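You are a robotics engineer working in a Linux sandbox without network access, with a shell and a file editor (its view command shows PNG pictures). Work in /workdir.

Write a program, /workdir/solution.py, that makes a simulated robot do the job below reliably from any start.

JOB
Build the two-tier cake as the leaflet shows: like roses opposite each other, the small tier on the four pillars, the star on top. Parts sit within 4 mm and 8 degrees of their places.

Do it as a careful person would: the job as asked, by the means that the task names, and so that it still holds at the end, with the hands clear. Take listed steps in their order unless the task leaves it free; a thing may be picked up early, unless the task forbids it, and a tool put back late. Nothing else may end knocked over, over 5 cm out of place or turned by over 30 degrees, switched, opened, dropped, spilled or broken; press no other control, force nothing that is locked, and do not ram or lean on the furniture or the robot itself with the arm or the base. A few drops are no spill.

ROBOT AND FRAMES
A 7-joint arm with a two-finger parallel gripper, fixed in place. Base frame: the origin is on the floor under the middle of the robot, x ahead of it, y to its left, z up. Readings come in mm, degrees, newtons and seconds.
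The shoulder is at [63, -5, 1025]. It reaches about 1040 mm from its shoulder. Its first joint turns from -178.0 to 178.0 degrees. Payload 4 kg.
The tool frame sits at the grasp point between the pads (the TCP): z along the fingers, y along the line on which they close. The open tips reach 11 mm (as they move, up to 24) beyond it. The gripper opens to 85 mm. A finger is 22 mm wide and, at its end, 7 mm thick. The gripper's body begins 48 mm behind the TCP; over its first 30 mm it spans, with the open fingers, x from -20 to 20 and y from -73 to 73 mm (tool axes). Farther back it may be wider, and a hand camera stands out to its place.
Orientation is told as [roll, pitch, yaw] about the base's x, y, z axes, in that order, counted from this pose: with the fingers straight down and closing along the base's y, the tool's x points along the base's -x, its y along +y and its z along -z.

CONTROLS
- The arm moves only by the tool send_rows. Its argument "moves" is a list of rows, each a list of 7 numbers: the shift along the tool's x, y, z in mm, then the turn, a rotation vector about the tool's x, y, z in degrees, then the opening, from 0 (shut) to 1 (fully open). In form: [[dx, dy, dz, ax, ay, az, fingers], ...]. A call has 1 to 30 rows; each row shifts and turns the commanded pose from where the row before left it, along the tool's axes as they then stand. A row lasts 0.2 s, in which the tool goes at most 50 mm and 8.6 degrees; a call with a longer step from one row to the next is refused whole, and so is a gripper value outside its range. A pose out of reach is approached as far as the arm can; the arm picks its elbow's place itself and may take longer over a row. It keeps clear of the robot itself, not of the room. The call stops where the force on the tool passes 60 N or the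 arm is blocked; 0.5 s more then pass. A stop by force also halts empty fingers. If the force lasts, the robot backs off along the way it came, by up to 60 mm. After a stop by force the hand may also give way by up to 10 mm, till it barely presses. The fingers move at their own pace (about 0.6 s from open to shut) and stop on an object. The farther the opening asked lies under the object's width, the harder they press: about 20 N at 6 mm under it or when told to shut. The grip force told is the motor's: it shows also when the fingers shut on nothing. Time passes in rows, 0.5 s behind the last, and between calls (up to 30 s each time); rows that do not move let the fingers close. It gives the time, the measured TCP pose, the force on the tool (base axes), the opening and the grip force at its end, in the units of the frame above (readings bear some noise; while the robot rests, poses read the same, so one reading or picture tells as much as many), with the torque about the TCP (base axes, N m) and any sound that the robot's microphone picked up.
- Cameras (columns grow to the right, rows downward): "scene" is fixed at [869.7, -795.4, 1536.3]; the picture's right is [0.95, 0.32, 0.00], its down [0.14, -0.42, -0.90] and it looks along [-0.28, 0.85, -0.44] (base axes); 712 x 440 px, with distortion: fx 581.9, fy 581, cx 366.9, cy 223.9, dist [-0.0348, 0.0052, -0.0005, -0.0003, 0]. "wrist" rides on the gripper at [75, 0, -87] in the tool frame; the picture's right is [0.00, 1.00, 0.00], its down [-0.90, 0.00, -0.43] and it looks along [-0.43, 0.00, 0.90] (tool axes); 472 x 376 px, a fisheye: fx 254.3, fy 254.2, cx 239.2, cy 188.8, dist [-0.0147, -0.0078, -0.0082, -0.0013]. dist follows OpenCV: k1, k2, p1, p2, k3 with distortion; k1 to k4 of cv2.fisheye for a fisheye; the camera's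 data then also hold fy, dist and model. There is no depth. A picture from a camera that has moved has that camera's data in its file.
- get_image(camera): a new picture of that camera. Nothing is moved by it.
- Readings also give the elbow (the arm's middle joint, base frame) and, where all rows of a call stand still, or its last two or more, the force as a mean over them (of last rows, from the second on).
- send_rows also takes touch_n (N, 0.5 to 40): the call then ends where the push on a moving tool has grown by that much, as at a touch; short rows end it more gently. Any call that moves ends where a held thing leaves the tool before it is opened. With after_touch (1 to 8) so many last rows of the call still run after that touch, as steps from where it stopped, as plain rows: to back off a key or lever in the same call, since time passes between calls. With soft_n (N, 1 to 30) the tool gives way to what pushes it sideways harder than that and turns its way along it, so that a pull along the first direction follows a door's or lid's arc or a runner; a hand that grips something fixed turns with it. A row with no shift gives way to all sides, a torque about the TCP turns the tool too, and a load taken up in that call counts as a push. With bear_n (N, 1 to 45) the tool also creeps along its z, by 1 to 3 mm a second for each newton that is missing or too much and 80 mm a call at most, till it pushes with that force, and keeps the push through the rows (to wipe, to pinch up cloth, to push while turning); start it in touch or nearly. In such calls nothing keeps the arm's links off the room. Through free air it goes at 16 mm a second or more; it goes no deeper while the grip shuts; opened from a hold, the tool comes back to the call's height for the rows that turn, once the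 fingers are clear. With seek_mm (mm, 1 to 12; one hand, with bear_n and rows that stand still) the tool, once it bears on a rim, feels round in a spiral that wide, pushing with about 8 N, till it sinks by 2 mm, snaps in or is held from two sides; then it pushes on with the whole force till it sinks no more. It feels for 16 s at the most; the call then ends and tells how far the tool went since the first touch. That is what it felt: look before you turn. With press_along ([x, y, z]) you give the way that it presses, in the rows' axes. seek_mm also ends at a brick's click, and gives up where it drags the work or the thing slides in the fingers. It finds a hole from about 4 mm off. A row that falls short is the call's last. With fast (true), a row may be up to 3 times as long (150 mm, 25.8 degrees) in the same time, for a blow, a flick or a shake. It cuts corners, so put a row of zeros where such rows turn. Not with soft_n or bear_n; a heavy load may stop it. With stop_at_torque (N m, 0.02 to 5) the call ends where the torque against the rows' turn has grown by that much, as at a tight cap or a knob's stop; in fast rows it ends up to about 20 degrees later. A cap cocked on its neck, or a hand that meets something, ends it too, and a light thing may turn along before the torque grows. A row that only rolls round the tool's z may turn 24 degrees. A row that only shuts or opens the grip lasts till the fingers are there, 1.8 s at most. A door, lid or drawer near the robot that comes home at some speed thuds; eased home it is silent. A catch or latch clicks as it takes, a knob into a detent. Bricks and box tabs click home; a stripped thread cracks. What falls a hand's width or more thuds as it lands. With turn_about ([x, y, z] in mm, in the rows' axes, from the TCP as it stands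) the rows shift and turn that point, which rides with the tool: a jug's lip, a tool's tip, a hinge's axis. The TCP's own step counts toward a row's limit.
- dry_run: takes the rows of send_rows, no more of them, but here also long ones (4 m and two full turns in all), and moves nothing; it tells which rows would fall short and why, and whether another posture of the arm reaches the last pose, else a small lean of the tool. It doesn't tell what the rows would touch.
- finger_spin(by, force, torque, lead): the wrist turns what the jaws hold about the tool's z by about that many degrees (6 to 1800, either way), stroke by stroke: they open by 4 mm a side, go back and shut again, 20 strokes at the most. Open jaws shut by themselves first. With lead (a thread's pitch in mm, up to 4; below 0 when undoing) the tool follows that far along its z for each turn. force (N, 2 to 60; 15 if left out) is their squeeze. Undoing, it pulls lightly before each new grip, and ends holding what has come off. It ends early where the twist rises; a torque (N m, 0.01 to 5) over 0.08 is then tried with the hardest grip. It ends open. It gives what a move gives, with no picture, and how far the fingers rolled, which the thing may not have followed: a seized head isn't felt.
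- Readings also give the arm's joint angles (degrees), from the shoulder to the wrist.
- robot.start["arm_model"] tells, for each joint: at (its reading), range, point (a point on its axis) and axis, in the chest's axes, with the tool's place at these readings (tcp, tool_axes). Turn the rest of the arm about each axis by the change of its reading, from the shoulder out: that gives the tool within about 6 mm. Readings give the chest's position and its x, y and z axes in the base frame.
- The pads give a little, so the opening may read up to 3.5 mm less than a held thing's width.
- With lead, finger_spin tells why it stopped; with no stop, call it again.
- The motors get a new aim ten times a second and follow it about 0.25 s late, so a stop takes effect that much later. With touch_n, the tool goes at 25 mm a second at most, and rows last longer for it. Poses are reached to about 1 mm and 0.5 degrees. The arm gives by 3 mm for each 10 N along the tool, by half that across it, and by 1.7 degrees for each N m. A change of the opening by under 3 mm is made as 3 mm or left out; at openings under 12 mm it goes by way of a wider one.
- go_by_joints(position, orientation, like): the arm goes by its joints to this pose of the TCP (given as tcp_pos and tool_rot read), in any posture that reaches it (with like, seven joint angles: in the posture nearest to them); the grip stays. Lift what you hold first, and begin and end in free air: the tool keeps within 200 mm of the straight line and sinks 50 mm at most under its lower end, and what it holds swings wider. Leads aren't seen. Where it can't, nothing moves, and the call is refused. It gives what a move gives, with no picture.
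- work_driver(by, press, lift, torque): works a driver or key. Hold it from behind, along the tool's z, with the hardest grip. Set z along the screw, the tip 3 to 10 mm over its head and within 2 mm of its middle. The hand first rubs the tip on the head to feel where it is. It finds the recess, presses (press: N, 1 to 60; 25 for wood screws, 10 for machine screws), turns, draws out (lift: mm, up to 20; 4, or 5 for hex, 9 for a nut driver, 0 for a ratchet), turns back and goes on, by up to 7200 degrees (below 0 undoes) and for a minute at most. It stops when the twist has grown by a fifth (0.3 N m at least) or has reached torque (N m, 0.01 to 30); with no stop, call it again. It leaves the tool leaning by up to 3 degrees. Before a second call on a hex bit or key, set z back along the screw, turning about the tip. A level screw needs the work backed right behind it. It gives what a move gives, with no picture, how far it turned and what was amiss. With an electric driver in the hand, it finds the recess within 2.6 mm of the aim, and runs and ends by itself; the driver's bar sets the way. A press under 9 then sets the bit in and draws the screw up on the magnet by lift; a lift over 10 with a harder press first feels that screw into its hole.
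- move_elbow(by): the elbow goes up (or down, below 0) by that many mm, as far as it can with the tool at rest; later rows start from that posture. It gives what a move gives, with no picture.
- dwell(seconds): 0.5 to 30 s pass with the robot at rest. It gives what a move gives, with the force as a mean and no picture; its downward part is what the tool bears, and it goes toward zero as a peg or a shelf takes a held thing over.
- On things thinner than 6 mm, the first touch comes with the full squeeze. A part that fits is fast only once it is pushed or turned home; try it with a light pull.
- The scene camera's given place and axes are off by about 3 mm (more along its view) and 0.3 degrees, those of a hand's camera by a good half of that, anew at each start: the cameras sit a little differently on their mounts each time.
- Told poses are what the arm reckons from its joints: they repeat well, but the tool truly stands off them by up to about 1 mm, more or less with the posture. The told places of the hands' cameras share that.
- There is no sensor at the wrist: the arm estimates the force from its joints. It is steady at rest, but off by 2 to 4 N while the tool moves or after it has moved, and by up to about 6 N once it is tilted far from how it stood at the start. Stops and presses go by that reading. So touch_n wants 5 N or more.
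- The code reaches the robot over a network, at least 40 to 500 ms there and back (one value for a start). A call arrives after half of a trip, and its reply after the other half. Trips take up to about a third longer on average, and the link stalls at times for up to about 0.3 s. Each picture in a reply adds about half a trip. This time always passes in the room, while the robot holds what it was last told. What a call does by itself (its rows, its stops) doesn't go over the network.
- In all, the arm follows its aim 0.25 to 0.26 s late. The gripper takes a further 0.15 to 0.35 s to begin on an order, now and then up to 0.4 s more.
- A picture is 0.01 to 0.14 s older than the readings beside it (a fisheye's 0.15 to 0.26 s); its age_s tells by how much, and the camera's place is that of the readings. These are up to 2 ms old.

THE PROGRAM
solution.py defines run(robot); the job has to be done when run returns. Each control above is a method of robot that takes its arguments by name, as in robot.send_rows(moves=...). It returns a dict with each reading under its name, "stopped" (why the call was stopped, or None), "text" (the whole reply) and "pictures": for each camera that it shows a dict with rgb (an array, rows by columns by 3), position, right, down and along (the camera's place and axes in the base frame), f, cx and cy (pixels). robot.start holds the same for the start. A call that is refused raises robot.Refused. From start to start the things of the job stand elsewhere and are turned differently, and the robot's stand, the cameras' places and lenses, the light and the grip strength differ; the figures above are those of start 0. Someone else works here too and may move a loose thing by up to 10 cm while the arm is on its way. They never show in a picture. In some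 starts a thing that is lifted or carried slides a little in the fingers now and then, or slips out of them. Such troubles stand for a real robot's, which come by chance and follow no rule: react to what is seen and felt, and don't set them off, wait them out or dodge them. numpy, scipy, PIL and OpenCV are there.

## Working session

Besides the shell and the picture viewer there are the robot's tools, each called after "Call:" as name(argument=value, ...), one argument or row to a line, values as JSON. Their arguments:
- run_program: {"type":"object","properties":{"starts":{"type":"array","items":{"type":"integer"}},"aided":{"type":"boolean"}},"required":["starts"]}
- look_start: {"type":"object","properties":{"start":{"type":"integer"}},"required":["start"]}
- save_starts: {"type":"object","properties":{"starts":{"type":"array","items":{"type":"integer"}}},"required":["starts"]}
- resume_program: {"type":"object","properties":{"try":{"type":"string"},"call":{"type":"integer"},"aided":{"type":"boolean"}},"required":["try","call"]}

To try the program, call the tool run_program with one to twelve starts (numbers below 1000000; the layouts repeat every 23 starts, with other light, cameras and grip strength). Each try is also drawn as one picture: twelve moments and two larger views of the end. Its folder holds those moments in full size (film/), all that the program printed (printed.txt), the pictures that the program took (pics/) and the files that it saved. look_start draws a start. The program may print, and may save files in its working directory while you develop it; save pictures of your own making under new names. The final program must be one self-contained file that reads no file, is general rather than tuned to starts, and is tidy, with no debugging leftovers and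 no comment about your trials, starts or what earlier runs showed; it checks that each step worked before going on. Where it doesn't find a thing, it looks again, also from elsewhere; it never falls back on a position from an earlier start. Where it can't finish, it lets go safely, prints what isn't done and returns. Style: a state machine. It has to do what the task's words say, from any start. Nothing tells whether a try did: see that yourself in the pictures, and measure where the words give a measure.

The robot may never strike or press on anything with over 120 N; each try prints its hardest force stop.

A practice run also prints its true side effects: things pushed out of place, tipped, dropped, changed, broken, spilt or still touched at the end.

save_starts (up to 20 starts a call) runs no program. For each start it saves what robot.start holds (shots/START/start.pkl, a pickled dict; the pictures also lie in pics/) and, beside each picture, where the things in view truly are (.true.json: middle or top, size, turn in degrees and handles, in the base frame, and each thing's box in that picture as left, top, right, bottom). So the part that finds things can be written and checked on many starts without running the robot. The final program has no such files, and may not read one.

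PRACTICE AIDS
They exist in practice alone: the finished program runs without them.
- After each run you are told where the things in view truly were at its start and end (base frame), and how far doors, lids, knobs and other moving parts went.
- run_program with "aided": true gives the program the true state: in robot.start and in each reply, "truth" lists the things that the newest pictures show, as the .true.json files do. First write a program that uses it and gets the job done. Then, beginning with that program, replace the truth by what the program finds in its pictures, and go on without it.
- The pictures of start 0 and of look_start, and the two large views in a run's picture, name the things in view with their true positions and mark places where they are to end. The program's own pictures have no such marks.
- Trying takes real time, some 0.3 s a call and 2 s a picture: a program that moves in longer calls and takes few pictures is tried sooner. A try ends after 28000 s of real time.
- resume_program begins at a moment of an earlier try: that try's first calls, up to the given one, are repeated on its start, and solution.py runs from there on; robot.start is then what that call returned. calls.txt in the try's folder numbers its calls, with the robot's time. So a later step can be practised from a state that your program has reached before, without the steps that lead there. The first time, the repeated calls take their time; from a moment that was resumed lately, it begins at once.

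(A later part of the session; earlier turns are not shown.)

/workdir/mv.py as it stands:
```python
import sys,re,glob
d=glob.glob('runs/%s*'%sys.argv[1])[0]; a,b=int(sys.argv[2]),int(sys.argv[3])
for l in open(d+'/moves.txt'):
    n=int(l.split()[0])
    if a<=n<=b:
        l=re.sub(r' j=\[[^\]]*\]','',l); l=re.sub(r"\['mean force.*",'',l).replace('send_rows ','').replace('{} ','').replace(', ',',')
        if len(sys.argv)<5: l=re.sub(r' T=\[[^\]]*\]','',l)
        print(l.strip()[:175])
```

```bash
cd /workdir && cat src/c_model.py src/e_see.py
```

```text
# --------------------------------------------------------------------------------------
# Shapes of the hand and of the obstacles
# --------------------------------------------------------------------------------------
def finger_tip(opening):
    """How far the fingertips reach beyond the TCP."""
    return np.sqrt(57.0 ** 2 - (opening / 2 - 5.5) ** 2) - 32.0


def finger_sections(opening):
    """The links of the finger at +y: (half width along x, outline in y and z)."""
    pad, tip = opening / 2, finger_tip(opening)
    elbow = (np.interp(opening, [0, 40, 85], [63, 68, 73]),
             np.interp(opening, [0, 40, 85], [-59, -75, -90]))
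    return [
        (11.0, [(pad, tip), (pad + 7, tip), (pad + 7, tip - 38), (pad, tip - 38)]),
        (8.5, [(pad + 7, tip - 7), (pad + 13.5, tip - 7), (pad + 13.5, tip - 38),
               (pad + 7, tip - 38)]),
        (15.0, [(pad + 2, tip - 38), (pad + 14, tip - 37), (pad + 32, tip - 45),
                (pad + 33, tip - 56), (pad + 2, tip - 56)]),
        (19.5, [(pad + 2, tip - 56), (pad + 35, tip - 55), (elbow[0], elbow[1] + 4),
                (elbow[0] - 2, elbow[1] - 8), (30, -95), (8, -85)]),
    ]


def finger_solids(opening):
    """The corners of the convex pieces of both fingers and the palm, in the tool frame."""
    solids = [np.array(list(itertools.product((-12, 12), (-30, 30), (-48, -90))), float)]
    for (half, outline), side in itertools.product(finger_sections(opening), (-1, 1)):
        solids.append(np.array([(x, side * y, z) for x in (-half, half) for y, z in outline]))
    return solids


@functools.lru_cache(maxsize=64)
def hand_spheres(opening):
    """Rows of x, y, z and radius that cover the hand, its cameras and the last link."""
    spheres = []
    for (half, outline), side in itertools.product(finger_sections(opening), (-1, 1)):
        for a, b in zip(outline, outline[1:] + outline[:1]):
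            count = int(np.ceil(length(np.subtract(b, a)) / (9 if half < 12 else 14)))
            spheres += [(x, side * y, z, 0) for y, z in np.linspace(a, b, count, endpoint=False)
                        for x in (-half, 0, half)]
    spheres += [(0, y, -68, 21) for y in (-20, 0, 20)]
    spheres += [(0, 0, z, 39) for z in range(-105, -170, -16)]
    spheres += [(0, 0, z, 47) for z in range(-190, -330, -24)]
    spheres += [(x, y, z, 1) for x in (-56, -43, -30) for y in (-17, 0, 17)
                for z in (-80, -93, -106, -120)]
    spheres += [(80, y, -100, 21) for y in (-8, 8)] + [(52, 0, -118, 14)]
    spheres += [(x, y, -150, 20) for x in (45, 62) for y in (-30, -10, 10, 30)]
    return np.array(spheres, float)


class Box:
    def __init__(self, frame, xs, ys, zs):
        spans = np.array([xs, ys, zs], float)
        self.frame = Pose(frame.apply(spans.mean(1)), frame.R)
        self.half = np.abs(spans[:, 1] - spans[:, 0]) / 2

    def distance(self, points):
        beyond = np.abs(self.frame.local(points)) - self.half
        return length(np.maximum(beyond, 0)) + np.minimum(beyond.max(-1), 0)


class Cylinder:
    def __init__(self, point, axis, radius, start, end):
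        self.middle = point + axis * (start + end) / 2
        self.axis, self.radius, self.half = axis, radius, abs(end - start) / 2

    def distance(self, points):
        offset = points - self.middle
        along = offset @ self.axis
        out = np.sqrt(np.maximum(dot(offset, offset) - along ** 2, 0)) - self.radius
        up = np.abs(along) - self.half
        return np.hypot(np.maximum(out, 0), np.maximum(up, 0)) + np.minimum(np.maximum(out, up), 0)

    def edges(self, eye):
        """Points on the rims and flanks of a cylinder along z, and the way each edge runs."""
        offset = eye - self.middle
        half = np.degrees(np.arccos(min(self.radius / length(offset[:2]), 1.0)))
        for side in (-1, 1):
            flank = self.middle + self.radius * heading(bearing(offset) + side * half)
            for height in np.arange(1 - self.half, self.half, 1.5):
                yield flank + height * Z, Z
            for spoke in ring(self.radius, int(1.5 * self.radius)):
                yield self.middle + spoke + side * self.half * Z, unit(np.cross(Z, spoke))


class FlatStar:
    """Five points about the origin in the x-z plane, one of them towards -z."""

    CORNERS = np.array([radius * turn(Y, 36.0 * index) @ -Z
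                        for index, radius in enumerate([STAR_RADIUS, STAR_NOTCH] * 5)])

    def distance(self, points):
        angle = np.abs(wrap(np.degrees(np.arctan2(points[..., 0], -points[..., 2])), 72.0))
        folded = length(points[..., ::2])[..., None] * heading(angle)
        normal = unit(np.cross(STAR_NOTCH * heading(np.float64(36)) - STAR_RADIUS * X, Z))
        return np.maximum((folded - STAR_RADIUS * X) @ normal,
                          np.abs(points[..., 1]) - STAR_THICKNESS / 2)

    def edges(self, _eye):
        for corner, following in zip(self.CORNERS, np.roll(self.CORNERS, 1, axis=0)):
            for across in np.linspace(-0.4, 0.4, 9) * STAR_THICKNESS:
                yield corner + across * Y, Y
            for side, share in itertools.product((-0.5, 0.5), np.linspace(0.1, 0.9, 7)):
                yield (corner + share * (following - corner) + side * STAR_THICKNESS * Y,
                       unit(following - corner))


def clearance(solids, places, rotations, spheres):
    """For each tool pose, the least gap between the spheres and the solids."""
    points = spheres[:, :3] @ np.swapaxes(rotations, 1, 2) + places[:, None]
    reach = (length(spheres[:, :3]) + spheres[:, 3]).max()
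    least = np.full(len(places), 100.0)
    for solid in solids:
        near = (solid.distance(places) < reach + least) & (least > -5)
        if near.any():
            gaps = (solid.distance(points[near]) - spheres[:, 3]).min(1)
            least[near] = np.minimum(least[near], gaps)
    return least


# --------------------------------------------------------------------------------------
# The arm's reach
# --------------------------------------------------------------------------------------
class Kinematics:
    """The arm as ball joint, hinge and ball joint, passing in front of the mast or behind it.

    The elbow swivels up to that far from its top; the joints keep spare degrees from their ends."""

    FLANGE = np.diag([-1.0, -1.0, 1.0])

    def __init__(self, start, swivel=45.0, spare=4.0, behind=False):
        model = start["arm_model"]
        points = np.array(model["point"], float) + start["chest position"]
        self.shoulder = np.array([points[0, 0], points[0, 1], points[1, 2]])
        self.upper, self.fore = length(points[3] - points[1]), length(points[5] - points[3])
        self.hand = length(np.add(model["tcp"], start["chest position"]) - points[5])
        self.limit = np.array(model["range"], float)[:, 1] - [0, 0, 0, 0, 6, 0, 3]
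        self.swivels = np.arange(-swivel, swivel + 1, 15.0 if spare else 6.0)
        self.spare, self.behind = spare, behind

    def postures(self, places, rotations):
        """For each pose and swivel: the joint angles, and the room left at each of the limits."""
        wrist = (places - self.hand * rotations[:, :, 2])[:, None]
        span = length(wrist - self.shoulder)[..., None]
        along = (wrist - self.shoulder) / span
        up = unit(Z - along * along[..., 2:])
        near = np.clip((self.upper ** 2 + span ** 2 - self.fore ** 2) / (2 * self.upper * span),
                       -1, 1)
        swivel = self.swivels[None, :, None]
        upper = near * along + np.sqrt(1 - near ** 2) * (
            cos(swivel) * up + sin(swivel) * np.cross(along, up))
        elbow = self.shoulder + self.upper * upper
        fore = unit(wrist - elbow)
        hinge = unit(np.cross(upper, fore))
        frame = np.stack([np.cross(hinge, fore), hinge, fore], -1)
        m = np.swapaxes(frame, -1, -2) @ (rotations @ self.FLANGE)[:, None]

        forward = np.where(self.behind | (dot(np.cross(Z, upper), hinge) > -1e-9), 1, -1)
        q1 = bearing(upper * forward[..., None])
        side = heading(q1 + 90)
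        joints = np.stack([
            q1, angle_between(upper, Z) * forward,
            -np.degrees(np.arctan2(dot(np.cross(side, hinge), upper), dot(side, hinge))),
            angle_between(upper, fore), -bearing(m[..., :2, 2]),
            np.degrees(np.arccos(np.clip(m[..., 2, 2], -1, 1))),
            -np.degrees(np.arctan2(m[..., 2, 1], -m[..., 2, 0]))], -1)

        chain = np.array(np.broadcast_arrays(
            self.shoulder, elbow, wrist, wrist + 0.6 * (places[:, None] - wrist)))[..., :2]
        winding = wrap(np.diff(bearing(chain - MAST), axis=0)).sum(0)
        from_mast = to_segment(MAST, chain[:-1], chain[1:]).min(0) - MAST_RADIUS - LINK_RADIUS
        from_base = to_segment(self.shoulder[:2], chain[2], chain[3]) - 2 * LINK_RADIUS
        from_mast = np.where((winding < -60) == self.behind, from_mast, -150 - from_mast)
        if self.behind:
            joints[..., 0] %= 360
        return joints, np.concatenate([self.limit - np.abs(joints), np.stack([
            joints[..., 3] - 10, joints[..., 5] - 8, from_mast / 3, from_base / 3], -1)], -1) - self.spare

    def solve(self, places, rotations):
        """Joint angles for each pose, and their strain: about 0 at ease, inf out of reach."""
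        joints, room = self.postures(places, rotations)
        strain = np.exp(-np.maximum(room, 0) / 8).sum(-1) + (self.swivels / 45) ** 2
        strain[room.min(-1) < 0] = np.inf
        best, rows = strain.argmin(1), np.arange(len(places))
        return joints[rows, best], strain[rows, best]

    def strain(self, poses):
        return self.solve(*stacked(poses))[1]

    def margins(self, places, rotations):
        """For each pose, the room left at the nearest limit; below 0 it is out of reach."""
        return self.postures(places, rotations)[1].min(-1).max(-1)

    def tools(self, joints):
        """The tool's places and rotations at these joint angles."""
        places, rotations = self.shoulder, np.eye(3)
        for axis, angles, link in zip((Z, Y, -Z, Y, -Z, Y, -Z), np.transpose(joints),
                                      (0, self.upper, 0, self.fore, 0, self.hand, 0)):
            rotations = rotations @ turn(axis, angles)
            places = places + link * rotations[..., 2]
        return places, rotations @ self.FLANGE

    def outward(self, point):
        return unit((point - self.shoulder) * [1, 1, 0])

# --------------------------------------------------------------------------------------
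# Finding the cakes, the rack and the leaflet
# --------------------------------------------------------------------------------------
def top_view(view, frame, reach, pitch, image=None):
    """The picture laid onto the frame's x-y plane: (points, values, visible)."""
    steps = np.arange(-reach, reach + pitch / 2, pitch)
    points = frame.p + steps[None, :, None] * frame.R[:, 0] + steps[:, None, None] * frame.R[:, 1]
    return points, view.sample(view.rgb if image is None else image, points), view.sees(points)


def dark_spot(view, point, diameter, slack=3.0):
    """The middle of the round, level hole of that size near the point, or None."""
    pitch = diameter / 24
    points, rgb, visible = top_view(view, Pose(point, np.eye(3)), diameter + slack, pitch)
    grey = rgb.mean(-1)
    near = length(points - point) < diameter / 2 + slack
    if not visible[near].all():
        return None
    dark, light = np.percentile(grey[near], 4), np.percentile(grey[visible], 70)
    if dark > 0.8 * light:
        return None
    labels, count = ndimage.label(grey < (dark + light) / 2)
    for label in range(1, count + 1):
        inside = points[labels == label]
        size = 2 * pitch * np.sqrt(len(inside) / np.pi)
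        middle = inside.mean(0)
        if (0.65 < size / diameter < 1.35 and length(middle - point) < slack
                and length(inside - middle).max() < 0.65 * size + 0.4):
            return middle
    return None


def dark_dots(view, height):
    """Where small dark dots on a lighter ground would lie, were they at that height."""
    grey = cv2.GaussianBlur(view.rgb.mean(-1), (0, 0), 0.6)
    ground = cv2.morphologyEx(grey, cv2.MORPH_CLOSE, np.ones((25, 25), np.uint8))
    mask = ((grey < 0.68 * ground) & (ground > 70)).astype(np.uint8)
    _, _, stats, middles = cv2.connectedComponentsWithStats(mask)
    area, box = stats[1:, 4], stats[1:, 2] * stats[1:, 3]
    middles = middles[1:][(area >= 4) & (area < 600) & (area > 0.45 * box)]
    middles = middles[view.ray(middles)[:, 2] < -0.15]
    points = view.on_plane(middles, height * Z)
    return points[view.sees(points)] if len(points) else points


def fit_level(model, seen):
    """The level pose that lays the model's points onto the seen ones, and the worst miss."""
    a, b = model - model.mean(0), seen - seen.mean(0)
    rotation = turn(Z, np.degrees(np.arctan2(np.cross(a, b)[:, 2].sum(), dot(a, b).sum())))
    pose = Pose(seen.mean(0) - rotation @ model.mean(0), rotation)
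    return pose, length(pose.apply(model) - seen).max()


def match_pattern(pattern, dots, least, slack=4.0):
    """Level poses under which at least that many of the pattern's points fall on dots."""
    found = []
    spacing = length(dots[:, None] - dots[None])
    for pair in itertools.combinations(range(len(pattern)), 2):
        model = pattern[list(pair)]
        for ends in np.argwhere(np.abs(spacing - length(model[1] - model[0])) < slack):
            pose = fit_level(model, dots[ends])[0]
            gaps = length(pose.apply(pattern)[:, None] - dots[None])
            hit = gaps.min(1) < slack
            if hit.sum() >= least:
                pose, miss = fit_level(pattern[hit], dots[gaps.argmin(1)[hit]])
                found.append((-hit.sum(), miss, pose))
    return [pose for _, _, pose in sorted(found, key=lambda entry: entry[:2])]


def nearest_quarter(pose, yaw):
    """The fourfold symmetric pose, turned by quarters to lie nearest to that yaw."""
    return Pose(pose.p, turn(Z, yaw + wrap(pose.yaw - yaw, 90.0)))


CAKE_HOLES = flat(ROSE_HOLES + PILLAR_HOLES)
CAKE_HOLE_SIZES = [ROSE_HOLE] * 4 + [PILLAR_HOLE] * 4


def cake_holes(view, cake, slack=3.0):
    """The open holes of the large tier that show: {index: place}."""
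    spots = {index: dark_spot(view, point, CAKE_HOLE_SIZES[index], slack)
             for index, point in enumerate(cake.apply(CAKE_HOLES))}
    return {index: spot for index, spot in spots.items() if spot is not None}


def find_cake(view, height, yaw=0.0):
    """The pose of the large tier's top, from at least four open holes."""
    best, most = None, 3
    for guess in match_pattern(CAKE_HOLES, dark_dots(view, height), 4, 5.0)[:12]:
        guess = nearest_quarter(guess, yaw)
        holes = cake_holes(view, guess, 5.0)
        if len(holes) > most and is_icing(view, guess.apply(ring(45.0))):
            pose, miss = fit_level(CAKE_HOLES[list(holes)], np.array(list(holes.values())))
            if miss < 4:
                best, most = pose, len(holes)
    return best


def is_icing(view, points):
    """Whether the points look plain and pale."""
    seen = view.sees(points)
    if seen.sum() < 6:
        return False
    rgb = view.sample(view.rgb, points[seen])
    pale = (rgb.min(-1) > 0.55 * rgb.max(-1)) & (rgb.mean(-1) > 0.6 * np.median(rgb.mean(-1)))
    return pale.mean() > 0.75 and np.median(rgb.mean(-1)) > np.median(view.rgb.mean(-1))


def calibrate(views, cake):
    """Fits the camera's seat (in place) and the large tier's pose to its holes in all views."""
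    mount, sightings = views[0].mount, []
    for view in views:
        holes = cake_holes(view, cake, 7.0)
        if len(holes) >= 5:
            sightings.append((view, list(holes), view.project(np.array(list(holes.values())))))
    if len(sightings) < 3:
        raise Trouble("the large tier's holes do not show in enough pictures")

    def misses(values):
        mount[:] = values[:6]
        pose, slips = level_pose(*values[6:10]), values[10:].reshape(-1, 3)
        parts = [(view.project(pose.apply(CAKE_HOLES[index]) + slip) - pixels).ravel() / 0.2
                 for (view, index, pixels), slip in zip(sightings, slips)]
        return np.concatenate(parts + [values[:3] / 1.8, values[3:6] / 0.2, slips.ravel() / 0.3])

    fit = least_squares(misses, np.r_[mount, cake.p, cake.yaw, np.zeros(3 * len(sightings))],
                        loss="soft_l1", f_scale=2.0)
    mount[:] = fit.x[:6]
    return level_pose(*fit.x[6:10]), np.sqrt(np.mean(fit.fun ** 2))


def blueness(view):
    rgb = view.rgb + 4
    return (rgb[..., 2] - rgb[..., 0]) / (rgb[..., 2] + rgb[..., 0])


def find_rack(views, counter, cake):
    """The bench frame, from the rack's row of rose sockets on its blue top."""
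    left, right, front, back = RACK_OUTLINE
    top = flat(list(itertools.product(np.linspace(left + 7, right - 7, 18),
                                      np.linspace(front + 7, -20, 6))))
    sockets, blues, guesses = flat(RACK_ROSE_SOCKETS), [blueness(view) for view in views], []
    for view, blue in zip(views, blues):
        dots = dark_dots(view, counter + RACK_HEIGHT)
        if len(dots) > 1:
            on_blue = view.sample(blue, dots + 8 * X) > 0.03
            guesses += [guess for guess in match_pattern(sockets, dots[on_blue], 2, 3.0)
                        if guess.local(cake.p)[0] < 0]

    def score(guess):
        points = guess.apply(top)
        seen = np.array([view.sees(points) & (angle_between(view.eye - points, Z) < 45)
                         for view in views])
        blue = seen * np.array([view.sample(image, points) for view, image in zip(views, blues)])
        is_blue = blue > max(0.6 * np.median(blue.max(0)), 0.07)
        return np.mean(is_blue.sum(0) >= np.maximum(seen.sum(0) / 2, 1))

    best = max(guesses, key=score, default=None)
    return None if best is None or score(best) < 0.87 else best.shifted(-RACK_HEIGHT * Z)


def refine_rack(views, bench):
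    """The bench frame fitted to the rose sockets in several views, or None."""
    sockets, model, seen = flat(RACK_ROSE_SOCKETS) + RACK_HEIGHT * Z, [], []
    for view, socket in itertools.product(views, sockets):
        point = bench.apply(socket)
        if angle_between(view.eye - point, Z) < 35:
            spot = dark_spot(view, point, ROSE_HOLE, 6.0)
            if spot is not None:
                model.append(socket)
                seen.append(spot)
    if len(np.unique(model, axis=0)) < 2:
        return None
    return fit_level(np.array(model), np.array(seen))[0]


def beads(view, guess, radius):
    """How well a ring of pink beads shows around the guess: their redness over the icing's."""
    rgb = view.rgb + 4
    red = (rgb[..., 0] - rgb[..., 1]) / (rgb[..., 0] + rgb[..., 1])
    on, inside = guess + ring(radius, 60), guess + ring(radius - 10, 60)
    seen = view.sees(on) & view.sees(inside)
    if seen.sum() < 20:
        return 0.0
    return float(np.median((view.sample(red, on) - view.sample(red, inside))[seen]))


def find_tier_top(view, height, allowed):
    """The star's hole in the small tier's top, at that height and an allowed place, or None."""
    dots = [point for point in dark_dots(view, height) if allowed(point)
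            and is_icing(view, point + ring(25.0)) and beads(view, point, TIER_RADIUS - 4) > 0.012]
    spots = [dark_spot(view, point, STAR_HOLE) for point in dots]
    spots = [spot for spot in spots if spot is not None]
    return max(spots, key=lambda spot: beads(view, spot, TIER_RADIUS - 4), default=None)


def find_tier(views, base, yaw, allowed):
    """The pose of the small tier's underside, which is at the height base, or None."""
    tops = [(view, find_tier_top(view, base + TIER_HEIGHT, allowed)) for view in views]
    tops = [(view, top) for view, top in tops if top is not None]
    if not tops:
        return None
    middle = np.median([top for _, top in tops], axis=0) - TIER_HEIGHT * Z
    plate, radius, turns = middle + PLATE_THICKNESS * Z, length(PILLAR_HOLES[0]), []
    for view, top in tops:
        centre = np.r_[top[:2], plate[2]]
        for point in dark_dots(view, plate[2]):
            spot = dark_spot(view, point, PLATE_HOLE) if abs(length(point - centre) - radius) < 4 \
                else None
            if spot is not None:
                turns.append(wrap(bearing(spot - centre) - 45 - yaw, 90.0))
    if len(turns) < 2:
        return None
    turns = turns[0] + wrap(np.array(turns) - turns[0], 90.0)
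    return level_pose(*middle, yaw + np.mean(turns[np.abs(turns - np.median(turns)) < 3]))


def leaflet_frame(bench, middle, foot, yaw):
    """The leaflet's face: origin in the middle of its foot, x to the right, y up the sheet."""
    return bench.times(Pose(np.array([middle, foot, 0.0]),
                            turn(Z, yaw) @ turn(X, 90 - LEAFLET_LEAN)))


def find_leaflet(views, bench, cake):
    """The leaflet's face behind the large tier: the plane on which the views agree."""
    greys = [cv2.GaussianBlur(view.rgb.mean(-1), (0, 0), 1.2) for view in views]
    details = [np.clip((grey - cv2.GaussianBlur(grey, (0, 0), 6)) / 15, -1, 1) for grey in greys]
    sheet = flat(list(itertools.product(np.arange(-150, 151, 6), np.arange(10, 200, 6))))
    middle, behind = bench.local(cake.p)[:2] + [0, BOARD_RADIUS]

    def showing(view, points):
        over_cake = view.on_plane(view.project(points), cake.p)
        return view.sees(points) & ((length(over_cake - cake.p) > CAKE_RADIUS + 5)
                                    | (points[..., 2] > cake.p[2]))

    def agreement(place):
        points = leaflet_frame(bench, middle, *place).apply(sheet)
        seen = np.array([showing(view, points) for view in views])
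        values = seen * np.array([view.sample(d, points) for view, d in zip(views, details)])
        power = (values ** 2).sum(0)
        return (values.sum(0) ** 2 - power).sum() / (((seen.sum(0) - 1) * power).sum() + 100)

    best = max(itertools.product(behind + np.arange(-10, 180, 8), range(-16, 17, 4)), key=agreement)
    best = max((np.add(best, step) for step in itertools.product(range(-6, 7, 2), range(-3, 4))),
               key=agreement)
    if agreement(best) < 0.25:
        return None

    def edges(shift):
        face, contrast = leaflet_frame(bench, middle, *best), 0.0
        for side, view in itertools.product((-1, 1), views):
            inside, outside = (face.apply(flat([(shift + side * (LEAFLET_WIDTH / 2 + across), up)
                                                for up in range(10, 200, 8)])) for across in (-5, 5))
            step = (view.sample(view.rgb, inside) - view.sample(view.rgb, outside))[:, 0]
            contrast += np.clip(step, -20, 40)[showing(view, inside) & showing(view, outside)].sum()
        return contrast

    face = leaflet_frame(bench, middle, *best)
    return face.shifted(max(range(-140, 141, 4), key=edges) * face.R[:, 0])
```

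```bash
cd /workdir && cat src/f_parts.py
```

```text
# --------------------------------------------------------------------------------------
# Finding the roses
# --------------------------------------------------------------------------------------
def tint(view, colour):
    """How much of the colour each pixel has; 0 where it is merely tinged."""
    if colour not in view.tints:
        r, g, b = np.moveaxis(view.rgb, -1, 0)
        amount, least = {"pink": (np.minimum(r - g, r + 2 * b - 3 * g), 0.07),
                         "yellow": (np.minimum(np.minimum(r, g) - b, 5 * g - 2 * r - 3 * b), 0.13),
                         "green": (g - np.maximum(r, b), 0.035)}[colour]
        purity = amount / (view.rgb.max(-1) + 25)
        view.tints[colour] = amount * np.clip(purity / least - 0.9, 0, 1).astype(np.float32)
    return view.tints[colour]


def facing(view, point):
    """A frame at the point whose z runs along the line of sight."""
    return Pose(point, axes(point - view.eye, view.pose.R[:, 0]))


def head_at(view, colour, point):
    """The middle of the rose head that shows near the point, as far away as that, or None."""
    points, amount, _ = top_view(view, facing(view, point), 30, 1.0, tint(view, colour))
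    off = length(points - point)
    level = np.percentile(amount[off < 12], 85)
    if level < 15:
        return None
    evidence, radii = np.clip(amount / level, 0, 1) ** 0.4, np.hypot(*np.mgrid[-19:20, -19:20])
    inside, outside = (cv2.filter2D(evidence, -1, shape / shape.sum()) for shape in (
        np.clip(ROSE_RADIUS + 0.5 - radii, 0, 1), (radii > ROSE_RADIUS + 1.5) & (radii < 19)))
    scores = np.where(off < 11, cv2.GaussianBlur(inside - outside, (0, 0), 1.0), -1)
    best = scores > scores.max() - 0.02
    whole = inside[best].mean() > 0.55 and outside[best].mean() < 0.35
    return points[best].mean(0) if whole else None


def head_rays(view, colour):
    """Lines of sight to the patches of that colour."""
    smooth = cv2.GaussianBlur(tint(view, colour), (0, 0), 3.0) * view.unhidden
    peaks = (smooth == cv2.dilate(smooth, np.ones((15, 15), np.uint8))) & (smooth > 18)
    pixels = np.argwhere(peaks)[np.argsort(-smooth[peaks])[:14], ::-1]
    return view.ray(pixels.astype(float))


def locate_head(views, colour, point):
    """The head near the point from all views that show it: (place, those views), or None."""
    for _ in range(2):
        spots = [(view, head_at(view, colour, point)) for view in views
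                 if view.scale(point) > 0.5 and view.sees(facing(view, point).apply(ring(12, 8))).all()]
        looked = len(spots)
        spots = [(view, unit(spot - view.eye)) for view, spot in spots if spot is not None]
        while True:
            if len(spots) < max(2, looked / 2):
                return None
            eyes, rays = np.array([view.eye for view, _ in spots]), np.array([r for _, r in spots])
            point, miss = intersect(eyes, rays)
            if miss < 4.5:
                break
            spots.pop(int(length(np.cross(rays, point - eyes)).argmax()))
        if angle_between(rays[:, None], rays[None]).max() < 12:
            return None
    return point, [view for view, _ in spots]


def find_heads(views, colour, plausible):
    """The places of the rose heads of that colour, the best seen first."""
    sights = [(view, head_rays(view, colour)) for view in views]
    tried, heads = [], []
    for (one, rays_one), (other, rays_other) in itertools.combinations(sights, 2):
        for rays in itertools.product(rays_one, rays_other):
            point, miss = intersect([one.eye, other.eye], rays)
            if miss > 5 or not plausible(point) or any(length(point - p) < 9 for p in tried):
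                continue
            tried.append(point)
            found = locate_head(views, colour, point)
            if found and plausible(found[0]):
                heads.append(found)
                tried.append(found[0])
    result = []
    for place, _ in sorted(heads, key=lambda head: -len(head[1])):
        if all(length(place - other) > 18 for other in result):
            result.append(place)
    return result


def stem_axis(views, head, allowed):
    """The allowed direction from the head's middle to the stem's tip; None if no stem shows."""
    along = np.arange(14.0, ROSE_TIP + 8, 2.0)
    weights = np.where(along < ROSE_TIP - 3, 1.0, np.where(along > ROSE_TIP + 1, -1.5, 0.0))
    greens = [cv2.GaussianBlur(tint(view, "green"), (0, 0), 1.2 * view.scale(head))
              for view in views]

    def scores(directions):
        points = head + directions[:, None] * along[:, None]
        total = sum(view.sample(green, points) @ weights / (weights > 0).sum()
                    for view, green in zip(views, greens))
        return np.where(allowed(directions), total / len(views), -99)

    rises = np.linspace(-1, 1, 2000)
    directions = heading(np.arange(2000) * 137.508) * np.sqrt(1 - rises ** 2)[:, None] \
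        + rises[:, None] * Z
    best = directions[scores(directions).argmax()]
    grid = flat(list(itertools.product(np.linspace(-0.12, 0.12, 17), repeat=2)))
    directions = unit(best + grid @ axes(best, np.array([0.6, 0.8, 0.1])).T)
    values = scores(directions)
    return directions[values.argmax()] if values.max() > 4 else None


def stem_marks(view, rose):
    """Lines of sight to the stem's middle near the guess, and to its tip (or None)."""
    sight = unit(rose.p - view.eye)
    slant = length(np.cross(sight, rose.axis))
    across, green = unit(np.cross(sight, rose.axis)), tint(view, "green")
    clear = (ROSE_RADIUS + 3) / max(slant, 0.01) if dot(sight, rose.axis) > -0.3 else 17.0
    offsets, marks, levels = np.arange(-8, 8.1, 0.4), [], []
    for along in np.arange(clear, ROSE_TIP - 3, 2.0):
        points = rose.p + along * rose.axis + offsets[:, None] * across
        amount = view.sample(green, points)
        labels = ndimage.label(amount > 0.6 * amount.max())[0]
        run = labels == labels[amount.argmax()]
        if amount.max() > 8 and not run[0] and not run[-1] and run.sum() < 20:
            marks.append(points[run].mean(0))
            levels.append(amount.max())
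    marks = [mark for mark, level in zip(marks, levels) if level > 0.5 * np.median(levels)]
    if len(marks) < 2:
        return [], None
    onward = unit(marks[-1] - marks[0]) if len(marks) > 4 else rose.axis
    points = np.mean(marks[-3:], axis=0) + np.arange(0, 24, 0.25)[:, None] * onward
    fades = view.sample(green, points) < 0.35 * np.median(levels)
    tip = points[fades.argmax()] if fades.any() and view.sees(points[fades.argmax()]) else None
    return unit(np.array(marks) - view.eye), None if tip is None else unit(tip - view.eye)


def stem_misses(rose, eye, stem, tip):
    """How far the rose's stem and tip lie off these lines of sight, in units of their doubt."""
    if len(stem):
        yield stem @ unit(np.cross(rose.p - eye, rose.axis)) * length(rose.p - eye) / 0.5
    if tip is not None:
        yield np.cross(tip, rose.apply((ROSE_TIP - 0.5) * Z) - eye) / 0.4


def moved(part, change):
    """The part shifted by change[:3] and turned about its own axes by change[3:]."""
    swing = Rotation.from_rotvec([*change, 0][3:6], degrees=True).as_matrix()
    return Pose(part.p + change[:3], part.R @ swing)


def fit_rose(views, colour, guess, doubt):
    """The rose's pose from its head and stem; doubt is the guess's, in mm and degrees.

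    Returns the pose and the number of views that show the tip."""
    rose, change = guess, np.zeros(5)
    for _ in range(3):
        sights = []
        for view in views:
            head = head_at(view, colour, rose.p + ROSE_MIDDLE * rose.axis)
            if head is not None:
                sights.append((view.eye, unit(head - view.eye), *stem_marks(view, rose)))
        if not sights:
            return None, 0

        def misses(values):
            pose, parts = moved(guess, values), [values / doubt]
            for eye, head, stem, tip in sights:
                parts += [np.cross(head, pose.apply(ROSE_MIDDLE * Z) - eye) / 1.3,
                          *stem_misses(pose, eye, stem, tip)]
            return np.concatenate(parts)

        change = least_squares(misses, change, loss="soft_l1", f_scale=2.0).x
        rose = moved(guess, change)
    return rose, sum(tip is not None for *_, tip in sights)


def along_axis(point, axis):
    """A pose with that origin and z axis, its x axis as high as can be."""
    return Pose(point, axes(axis, Z + 0.01 * X))


def lying_rose(views, colour, head, floors):
    """The pose of the rose with that head over one of the floors; None if no stem shows."""
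    axis = stem_axis(views, head, lambda ways: head[2] + ROSE_TIP * ways[:, 2] > min(floors) - 2)
    if axis is None:
        return None
    doubt = np.array([20.0, 20.0, 20.0, 30.0, 30.0])
    for floor in floors:
        if abs(head[2] - floor - ROSE_RADIUS - 1.5) < 5 and abs(axis[2]) < 0.6:
            head, doubt[2] = np.r_[head[:2], floor + ROSE_RADIUS + 0.3], 0.15
    rose, tips = fit_rose(views, colour, along_axis(head, axis), doubt)
    return along_axis(rose.p, rose.axis) if tips else None


def stem_root(view, rose, mark):
    """The line of sight to where the stem, followed back from a mark on it, meets the head."""
    points = (view.eye + mark * length(rose.apply(25 * Z) - view.eye)
              - np.arange(0, 24, 0.25)[:, None] * rose.axis)
    amounts = view.sample(tint(view, "green"), points)
    return unit(points[(amounts < 0.4 * amounts[0]).argmax()] - view.eye)


def held_rose(view, guess):
    """The pose of the rose in the hand, from its stem alone; None if the tip does not show."""
    axis = stem_axis([view], guess.p, lambda ways: angle_between(ways, guess.axis) < 35)
    if axis is None:
        return None
    eye, rose = view.eye, Pose(guess.p, axes(axis, guess.R[:, 0]))
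    stem, tip = stem_marks(view, rose)
    if tip is None:
        return None
    root = stem_root(view, rose, stem[len(stem) // 2])

    def misses(values):
        pose = moved(guess, values)
        rim = pose.apply((ROSE_BASE - 0.5) * Z) + ROSE_RADIUS * axes(pose.axis, eye - pose.p)[:, 0]
        return np.concatenate([values / [2, 2, 2, 15, 15], np.cross(root, rim - eye) / 0.5,
                               *stem_misses(pose, eye, stem, tip)])

    return moved(guess, least_squares(misses, np.zeros(5), loss="soft_l1", f_scale=2.0).x)


def standing_rose(views, colour, seat):
    """The pose of the rose that stands in its hole, at its seat or higher; or None."""
    middle = seat.apply(ROSE_MIDDLE * Z)
    heads = [(view, head_at(view, colour, middle + 3 * Z)) for view in views
             if view.sees(facing(view, middle).apply(ring(10, 8))).all()]
    sights = [(view.eye, unit(head - view.eye)) for view, head in heads if head is not None]
    if not sights:
        return None
    point = intersect(*zip(*sights, (middle, Z)))[0]
    return seat.shifted((point - middle) * Z)


def rose_shows(view, colour, rose):
    """Whether the head's colour fills the place where the rose should be, as far as that shows."""
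    points = facing(view, rose.p).apply(np.concatenate([ring(radius, 16) for radius in (3, 7)]))
    amounts = view.sample(tint(view, colour), points)[view.sees(points)]
    return len(amounts) < 8 or np.percentile(amounts, 35) > 3


# --------------------------------------------------------------------------------------
# Finding the pillars and the star
# --------------------------------------------------------------------------------------
def held_tip(view, kind, guess, hole, icing):
    """The line of sight to a held pillar's or star's tip near the hole, or None.

    icing is the middle and the radius of the plain ground against which it may show."""
    tip, radius = guess.apply(kind.tip * Z), kind.pieces[-1][2]
    sight = unit(tip - view.eye)
    across = unit(np.cross(sight, guess.axis))
    onward, steps, offsets = np.cross(across, sight), np.arange(-26, 20, 0.25), np.arange(-14, 14.1, 0.25)
    points = tip + steps[:, None, None] * onward + offsets[:, None] * across
    colours = np.log(view.sample(view.rgb, points) + 10)
    ground = view.on_plane(view.project(points), hole)
    flanks, middle = (-int(4 * radius + 10), int(4 * radius + 10)), np.abs(offsets) < 5
    plain = view.sees(points) & (length(ground - icing[0]) < icing[1])
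    plain = plain[:, np.abs(offsets) < radius + 4].all(1)
    contrast = np.minimum(*(length(colours - np.roll(colours, flank, 1)) for flank in flanks))
    contrast = ndimage.uniform_filter(contrast, (1, 7)) * middle * (length(ground - hole) > radius + 3.5)
    profile = contrast.max(1)
    ending = (ndimage.uniform_filter1d(profile.clip(0, 0.2) * plain, 20, origin=9)
              - 2 * ndimage.uniform_filter1d(np.where(plain, profile.clip(0, 0.2), 0.2), 16, origin=-8))
    row = 44 + ending[44:-16].argmax()
    if ending[row] < 0.02:
        return None
    row -= (profile[row:row - 12:-1] > 0.5 * np.median(profile[row - 16:row])).argmax()
    column = int(round(ndimage.center_of_mass(contrast[row - 16:row - 4] ** 2)[1]))
    edges = np.sqrt(length(np.gradient(colours[row - 28:row - 8].mean(0), axis=0)))
    pairs = np.max([np.roll(edges, half) + np.roll(edges, -half)
                    for half in range(int(3.0 * radius), int(4.2 * radius) + 1)], axis=0)
    column += pairs[column - 10:column + 11].argmax() - 10
    return unit(points[row, column] - 0.7 * (radius - 2.5) * onward - view.eye)


def swung_to(part, kind, eye, ray):
    """The part turned about its origin so that its tip lies on that line of sight, if any."""
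    if ray is None:
        return None
    nearest = eye + ray * dot(part.p - eye, ray)
    beyond = np.sqrt(max(kind.tip ** 2 - length(nearest - part.p) ** 2, 0))
    return Pose(part.p, axes(nearest + beyond * ray - part.p, part.R[:, 0]))


# --------------------------------------------------------------------------------------
# Fitting the outline of the small tier and of the standing pillars
# --------------------------------------------------------------------------------------
def lathed(*pieces, at=np.zeros(3)):
    """A shape of round pieces (start, end, radius) along z."""
    return [Cylinder(at, Z, radius, start, end) for start, end, radius in pieces]


TIER_SHAPE = lathed((0, PLATE_THICKNESS, PLATE_RADIUS), (8, 22.5, TIER_RADIUS + 0.4),
                    (22.5, TIER_HEIGHT, TIER_RADIUS))
STAR_SHAPE = [FlatStar()] + lathed((STAR_NOTCH, STAR_TIP - 6, 2.5))
PILLAR_SHAPE = lathed((-22, PILLAR_CAP, 4), (PILLAR_CAP, -7, PILLAR_RADIUS), (-5, 29, 9),
                      (31, PILLAR_BASE, PILLAR_RADIUS), (PILLAR_BASE, PILLAR_TIP - 10, 5.5))
PILLARS_SHAPE = [piece for hole in flat(PILLAR_HOLES)
                 for piece in lathed((7, 41, 9), (43, 48, PILLAR_RADIUS), (48, 54, 4), at=hole)]


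def outline(eye, shape):
    """Points on the edges that the shape shows to the eye, and the way each edge runs."""
    points, ways = np.swapaxes([edge for piece in shape for edge in piece.edges(eye)], 0, 1)
    rays = points[:, None] + unit(eye - points)[:, None] * np.geomspace(1, 130, 40)[:, None]
    free = np.min([piece.distance(rays).min(1) for piece in shape], axis=0) > -0.3
    return points[free], ways[free]


def edge_strength(view, pixels, normals):
    """From 0 to 1: how clearly an edge with that normal runs through each pixel."""
    image = cv2.GaussianBlur(np.sqrt(view.rgb), (0, 0), 0.8)
    pixels = pixels.astype(np.float32)
    dy, dx = (cv2.remap(slope, pixels, None, cv2.INTER_LINEAR) for slope in np.gradient(image, axis=(0, 1)))
    nx, ny = normals[:, 0, None, None], normals[:, 1, None, None]
    strength = np.maximum(length(dx * nx + dy * ny) - length(dy * nx - dx * ny), 0)
    return strength / (strength + 0.5) * cv2.remap(view.unhidden, pixels, None, cv2.INTER_LINEAR)


def fit_outline(views, shape, guess, doubt, pinch=None, floor=0.0):
    """The pose near the guess at which the shape's edges show best, and how well they do.

    doubt tells how far off the guess may be along its axes and about them. pinch is the pose of
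    a tool that holds a soft thing: it gives along the tool's y. What is under floor is hidden."""
    pivot = Pose(np.zeros(3) if pinch is None else guess.local(pinch.apply(24 * Z)), np.eye(3))
    doubt = np.r_[doubt, 1e-3 if pinch is None else 4.0]

    def posed(change):
        return guess.times(moved(pivot, change)).times(pivot.inverse())

    def placed(points, change):
        points = posed(change).apply(points)
        if pinch is None:
            return points
        across = pinch.R[:, 1] * np.sign(pinch.R[2, 1])
        across = unit(across + posed(change).axis)
        return points - (0.19 + change[6] / 100) * np.outer((points - pinch.p) @ across, across)

    random, change, steps = np.random.default_rng(0), np.zeros(7), np.arange(-80, 81) / 4
    for spread in (1.0, 0.5, 0.2):
        strengths, slopes = [], []
        for view in views:
            points, ways = outline(posed(change).local(view.eye), shape)
            shown = view.sees(placed(points, change)) & (placed(points, change)[:, 2] > floor)
            points, ways = points[shown], ways[shown]
            if len(points) < 20:
                continue
            pixels = view.project(placed(points, change))
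            normals = unit(view.project(placed(points + 0.1 * ways, change)) - pixels)[:, ::-1] * [1, -1]
            strengths.append(edge_strength(view, pixels[:, None] + steps[:, None] * normals[:, None], normals))
            slopes.append(np.column_stack([dot(view.project(placed(points, change + step)) - pixels, normals)
                                           for step in np.eye(7) * 0.1]) / 0.1)
        if not strengths:
            return guess, 0.0
        strengths, slopes, centre = np.vstack(strengths), np.vstack(slopes), change
        trials = np.vstack([centre, centre + spread * doubt * random.normal(size=(12000, 7))])
        for _ in range(12):
            columns = np.clip(((trials - centre) @ slopes.T - steps[0]) * 4, 0, len(steps) - 1).round()
            scores = strengths[np.arange(len(slopes)), columns.astype(int)].mean(1)
            order = np.argsort(0.003 * ((trials / doubt) ** 2).sum(1) - scores)
            change, score, best = trials[order[0]], scores[order[0]], trials[order[:60]]
            mates = random.integers(len(best), size=(3, 1200))
            trials = np.vstack([best, best[mates[0]] + 0.4 * (best[mates[1]] - best[mates[2]])])
    return posed(change), score
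```

```bash
cd /workdir && ls runs | tail -20; grep -h "there" runs/042_start*/notes.txt | awk '{print $2}' | sort -n | tr '\n' ' '; echo; grep -n -B3 -A6 "has moved\|not where" runs/042_start12/notes.txt | head -120
```

```text
037_start13
038_start13
039_start13
040_start13
041_start13
042_start0
042_start12
042_start13
042_start14
042_start16
042_start21
042_start22
042_start3
042_start4
042_start5
043_start0
043_start13
043_start16
044_start0
044_start13
0.21 0.25 0.3 0.32 0.33 0.35 0.35 0.36 0.4 0.4 0.41 0.41 0.41 0.41 0.41 0.41 0.41 0.41 0.42 0.42 0.42 0.42 0.43 0.43 0.43 0.44 0.44 0.44 0.44 0.45 0.46 0.46 0.46 0.47 0.52 0.53 0.54 0.61 0.61 0.62 0.64 0.64 0.64 0.66 0.67 
114-front left pillar/find c372 v82-82 cpu0 t601.4 [ 60.  -0. 111.] tilt 0
115-      there 0.25
116-front left pillar/pick c373 v82-83 cpu1 t607.1 
117:      front left pillar: the part has moved
118-front left pillar/recover c377 v83-84 cpu0 t608.7 
119-front left pillar/choose c379 v84-84 cpu0 t608.7 
120-front left pillar/find c379 v84-88 cpu0 t622.0 [112.   0. 111.] tilt 0
121-      there 0.35
122-         call 397 stopped in row 6: the force on the tool changed by as much as was aske [] [-0.2, -1.4, 1.5]
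123-front left pillar/pick c392 v88-89 cpu0 t632.0 
--
127-front left pillar/find c401 v90-90 cpu0 t638.7 [112.   0. 111.] tilt 0
128-      there 0.21
129-front left pillar/pick c402 v90-91 cpu0 t642.2 
130:      front left pillar: the part has moved
131-front left pillar/recover c406 v91-92 cpu0 t643.8 
132-front left pillar/choose c408 v92-92 cpu0 t643.8 
133-front left pillar/find c408 v92-109 cpu2 t692.5 
134-      front left pillar: no such part is in sight
135-front left pillar/recover c460 v109-110 cpu0 t695.0 
136-front left pillar/choose c462 v110-110 cpu0 t695.0 
```

```bash
cd /workdir && sed -n 1,60p runs/042_start0/notes.txt; python3 mv.py 042_start0 76 86
```

```text
/survey c0 v0-11 cpu4 t39.4 
back pink rose/choose c33 v11-11 cpu0 t39.4 
back pink rose/find c33 v11-14 cpu0 t51.2 [-56.  112.1  13.3] tilt 90
back pink rose/pick c43 v14-15 cpu4 t67.8 hold [ 0.  0. 16.] ax [-1.0, 0.0, 0.0] w 25.7
back pink rose/lay c51 v15-15 cpu0 t79.8 
back pink rose/choose c56 v15-15 cpu0 t79.8 
back pink rose/find c56 v15-18 cpu0 t89.2 [-112.8  125.    13.3] tilt 89
back pink rose/pick c66 v18-19 cpu0 t103.2 hold [-3.  0. 19.] ax [0.59, 0.0, 0.81] w 26.1
      tilt 1.5 hole [-0.9 -1.7 -0. ]
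         call 81 stopped in row 16: the force on the tool changed by as much as was ask [] [-1.6, -0.5, 1.7]
      pushed 2 [-1.6 -0.5  1.7] 0.6
      pushed 0 [-1.6 -0.1  3. ] 0.6
      depth 20.1
         call 83  ['heard: thud'] [-1.4, 0.8, 0.8]
back pink rose/insert c74 v19-20 cpu1 t121.6 
      seated None
      seated again None
back pink rose/check c83 v20-24 cpu0 t137.2 
      back pink rose: the part is not in its hole
back pink rose/recover c94 v24-25 cpu0 t138.3 
back pink rose/choose c96 v25-25 cpu0 t138.3 
back pink rose/find c96 v25-32 cpu1 t159.6 [ -15.9 -101.5   13.3] tilt 86
back pink rose/pick c118 v32-33 cpu9 t179.3 
      back pink rose: the fingers shut to 14.4 mm
back pink rose/recover c124 v33-34 cpu0 t183.3 
back pink rose/choose c128 v34-34 cpu0 t183.3 
back pink rose/find c128 v34-37 cpu1 t195.4 [-16.3 -98.7  13.3] tilt 86
back pink rose/pick c138 v37-38 cpu9 t218.1 hold [ 0.  0. 28.] ax [0.0, -1.0, 0.0] w 16.4
back pink rose/lay c146 v38-38 cpu2 t230.4 
back pink rose/choose c151 v38-38 cpu0 t230.4 
back pink rose/find c151 v38-41 cpu1 t240.2 [-115.3  131.1   13.3] tilt 87
back pink rose/pick c161 v41-42 cpu0 t252.8 hold [-3.  0. 19.] ax [0.59, 0.0, 0.81] w 25.4
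      tilt 2.6 hole [-1.9 -1.6 -0. ]
         call 173 stopped in row 16: the force on the tool changed by as much as was ask [] [-0.8, -1.1, 1.9]
      pushed 1 [-0.8 -1.1  1.9] 0.4
      depth 18.2
         call 174  ['heard: thud'] [-1.4, -0.4, -0.7]
back pink rose/insert c169 v42-43 cpu0 t263.4 
      seated None
      seated again None
back pink rose/check c174 v43-47 cpu0 t276.6 
      back pink rose: the part is not in its hole
back pink rose/recover c185 v47-48 cpu0 t277.7 
back pink rose/choose c187 v48-48 cpu0 t277.7 
back pink rose/find c187 v48-55 cpu1 t298.1 [-163.9  155.3   13.3] tilt 72
back pink rose/pick c209 v55-56 cpu5 t314.5 hold [-5.  0. 19.] ax [0.94, -0.0, 0.34] w 26.5
back pink rose/lay c217 v56-56 cpu0 t323.6 
back pink rose/choose c222 v56-56 cpu0 t323.6 
back pink rose/find c222 v56-59 cpu1 t332.1 [ 11.4 163.8  13.3] tilt 73
back pink rose/pick c232 v59-60 cpu0 t344.7 hold [-3.  0. 19.] ax [0.47, 0.0, 0.88] w 25.4
      tilt 1.8 hole [ 2.1 -1.2 -0. ]
      pushed 0 [0.  0.2 0.6] -1.5
      depth 20.7
back pink rose/insert c240 v60-61 cpu0 t354.7 
      seated [0.  0.  1.3]
back pink rose/check c245 v61-62 cpu0 t356.5 
left yellow rose/choose c247 v62-62 cpu0 t356.5 
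left yellow rose/find c247 v62-65 cpu1 t369.2 [62.6 85.8 13.3] tilt 87
left yellow rose/pick c257 v65-66 cpu4 t385.7 hold [ 0.  0. 20.] ax [-1.0, 0.0, 0.0] w 25.4
left yellow rose/lay c265 v66-66 cpu0 t394.9 
76 n=22 t=108.9 p=[450.1,183.4,1213.4] r=[-0.1,15.0,-154.8] F=[-1.1,0.3,0.3] w=26.1 g=19.3 None ["joints allow a turn about the tool's z of: [180.0,-170.0]"]
77 go_by_joints n=0 {'position': [449.2668697641979,182.79108091412184,1214.7],'like': [25.17143253062212,5.92302622435389,3.817967013750474e-14,71.13921821292271,-1.714873364
79 n=23 t=115.6 p=[516.2,434.6,1006.2] r=[0.1,-36.0,-11.3] F=[-2.7,-0.6,0.6] w=26.1 g=19.8 None ["joints allow a turn about the tool's z of: [330.0,-90.0]"]
81 n=16 {'touch_n': 5} t=119.3 p=[510.4,433.5,972.5] r=[0.2,-35.8,-11.5] F=[-1.6,-0.5,1.7] w=25.7 g=19.2 stopped in row 16: the force on the tool changed by as much as was ask
82 n=3 {'touch_n': 5} t=120.5 p=[510.5,433.8,966.6] r=[0.2,-35.8,-11.4] F=[-1.6,-0.1,3.0] w=25.7 g=18.5 None ["joints allow a turn about the tool's z of: [330.0,-100.0]"]
83 n=1 t=121.6 p=[510.7,433.8,965.3] r=[-0.4,-36.0,-11.1] F=[-1.4,0.8,0.8] w=37.4 g=0.1 None
85 n=6 t=123.5 p=[485.1,439.1,1002.5] r=[-0.4,-36.0,-11.1] F=[-1.9,-0.8,0.4] w=37.4 g=0.1 None ["joints allow a turn about the tool's z of: [330.0,-100.0]"]
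```

```bash
cd /workdir && for r in 043_start0 043_start13 043_start16 044_start0 044_start13; do echo == $r; grep -v "^ *call" runs/$r/printed.txt | cut -c1-170 | head -24; done
```

```text
== 043_start0
Wedge(angle=np.float64(261.0), offset=-3, side=1)
E [ 2.3 -1.9] 7.4/0.6 9.0/3.4 9.8/4.0 up 11.3/9.8 11.3/9.6 tilt 20 reach 56
small tier: the small tier does not hang in the fingers as it should
small tier: the small tier is not in sight
small tier: the small tier is not in sight
small tier: the small tier is not in sight
small tier: the small tier is not in sight
small tier: the small tier is not in sight
small tier: the small tier is not in sight
small tier: the small tier is not in sight
small tier: the small tier is not in sight
Not done: small tier, star
== 043_start13
Wedge(angle=np.float64(339.0), offset=53, side=1)
E [0.1 0.7] 8.1/0.7 9.1/6.1 9.6/7.0 up 6.8/10.6 6.8/10.8 tilt 8 reach 55
small tier: the small tier does not hang in the fingers as it should
Wedge(angle=np.float64(327.0), offset=45, side=1)
E [0.1 0.2] 8.1/2.8 9.1/6.2 9.9/9.1 up 10.9/14.4 10.9/13.6 tilt 4 reach 54
D [-0.4 10.6] 13.3/0.1 13.3/0.0 8.1/0.1 up 8.1/0.2 8.1/0.0 tilt 13 reach 54
C [-2.7  0.5] 17.7/16.1 14.8/6.6 17.9/0.0 up 6.0/0.0 6.0/0.0 tilt 10 reach 57
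B [-3.6 -0.2] 28.3/0.1 25.2/0.1 14.0/0.2 up 6.5/0.1 6.5/0.1 tilt 19 reach 61
A [-1.6  0. ] 11.7/2.8 15.6/0.3 14.3/2.5 up 5.7/0.0 5.7/0.0 tilt 20 reach 62
E [-4.2  0.1] 12.5/17.6 16.9/2.2 26.0/0.1 up 8.3/0.0 8.3/0.2 tilt 15 reach 55
small tier: the small tier does not hang in the fingers as it should
small tier: the small tier is not in sight
small tier: the small tier is not in sight
small tier: the small tier is not in sight
small tier: the small tier is not in sight
small tier: the small tier is not in sight
small tier: the small tier is not in sight
small tier: the small tier is not in sight
Not done: small tier, star
== 043_start16
Wedge(angle=np.float64(237.0), offset=45, side=-1)
E [-0.4 -1.2] 8.4/0.8 8.8/2.8 9.7/4.5 up 10.3/10.0 10.3/10.3 tilt 12 reach 57
D [-0.6  1.5] 13.6/0.3 13.6/0.0 9.7/8.0 up 9.7/8.6 9.9/8.3 tilt 7 reach 58
small tier: the small tier does not hang in the fingers as it should
small tier: the small tier is not in sight
small tier: the small tier is not in sight
small tier: the small tier is not in sight
small tier: the small tier is not in sight
small tier: the small tier is not in sight
small tier: the small tier is not in sight
small tier: the small tier is not in sight
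small tier: the small tier is not in sight
Not done: small tier, star
== 044_start0
Wedge(angle=np.float64(261.0), offset=-3, side=1)
E [ 2.7 -2.3] 0.0 7.4/0.7 9.0/3.0 9.8/4.0 up 11.3/9.8 11.7/9.6 tilt 21 reach 57
D [2.5 2.3] 0.0 13.3/1.2 13.3/0.8 8.2/10.4 up 8.6/10.9 9.0/11.8 tilt 15 reach 58
C [1.7 0.5] 1.0 13.3/1.0 13.3/0.5 7.4/9.7 up 8.2/10.3 8.6/11.1 tilt 14 reach 57
B [1.3 0.5] 1.0 10.1/0.7 10.1/0.5 9.0/10.0 up 9.0/10.3 9.0/10.7 tilt 15 reach 55
A [2.1 1.3] 1.0 7.0/0.6 8.6/2.3 5.9/10.3 up 6.2/10.1 6.2/10.4 tilt 7 reach 56
E [0.9 0.3] 1.0 8.6/0.5 9.0/2.9 9.4/2.0 up 11.7/9.9 11.7/10.2 tilt 23 reach 58
D [3.8 3.6] 2.0 13.3/0.7 13.3/0.7 8.2/9.4 up 9.4/11.7 9.4/12.3 tilt 19 reach 58
C [3.1 3. ] 2.0 13.7/0.3 13.7/1.0 8.2/10.3 up 8.6/10.3 8.6/11.2 tilt 14 reach 57
B [ 0.2 -0.4] 3.0 10.5/0.8 10.5/0.6 9.0/9.2 up 9.0/10.1 9.4/10.5 tilt 15 reach 55
A [1.7 2. ] 3.0 6.6/1.8 8.6/5.8 9.0/7.5 up 10.1/11.8 10.1/11.4 tilt 19 reach 57
E [2.9 2.4] 3.0 7.4/1.5 9.0/3.1 9.8/4.7 up 11.7/11.7 11.7/11.1 tilt 24 reach 58
off [ 7.2 10.9  1. ] 0.4253659976018313
== 044_start13
Wedge(angle=np.float64(339.0), offset=53, side=1)
E [0.1 0.8] 0.0 8.1/0.9 9.1/6.5 9.6/8.2 up 9.9/8.8 9.9/9.2 tilt 16 reach 54
D [1.  3.3] 2.0 13.3/0.7 13.3/0.5 7.3/10.4 up 7.3/10.8 7.5/11.7 tilt 10 reach 55
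C [0.4 2. ] 3.0 12.7/0.8 12.7/0.8 5.7/12.0 up 5.7/11.8 5.7/12.4 tilt 6 reach 54
B [2.  5.8] 4.0 9.6/3.8 9.9/4.5 7.5/13.9 up 7.5/13.2 7.5/12.9 tilt 14 reach 56
off [  3.6 -12.2   0.4] 0.5244459872032247
```

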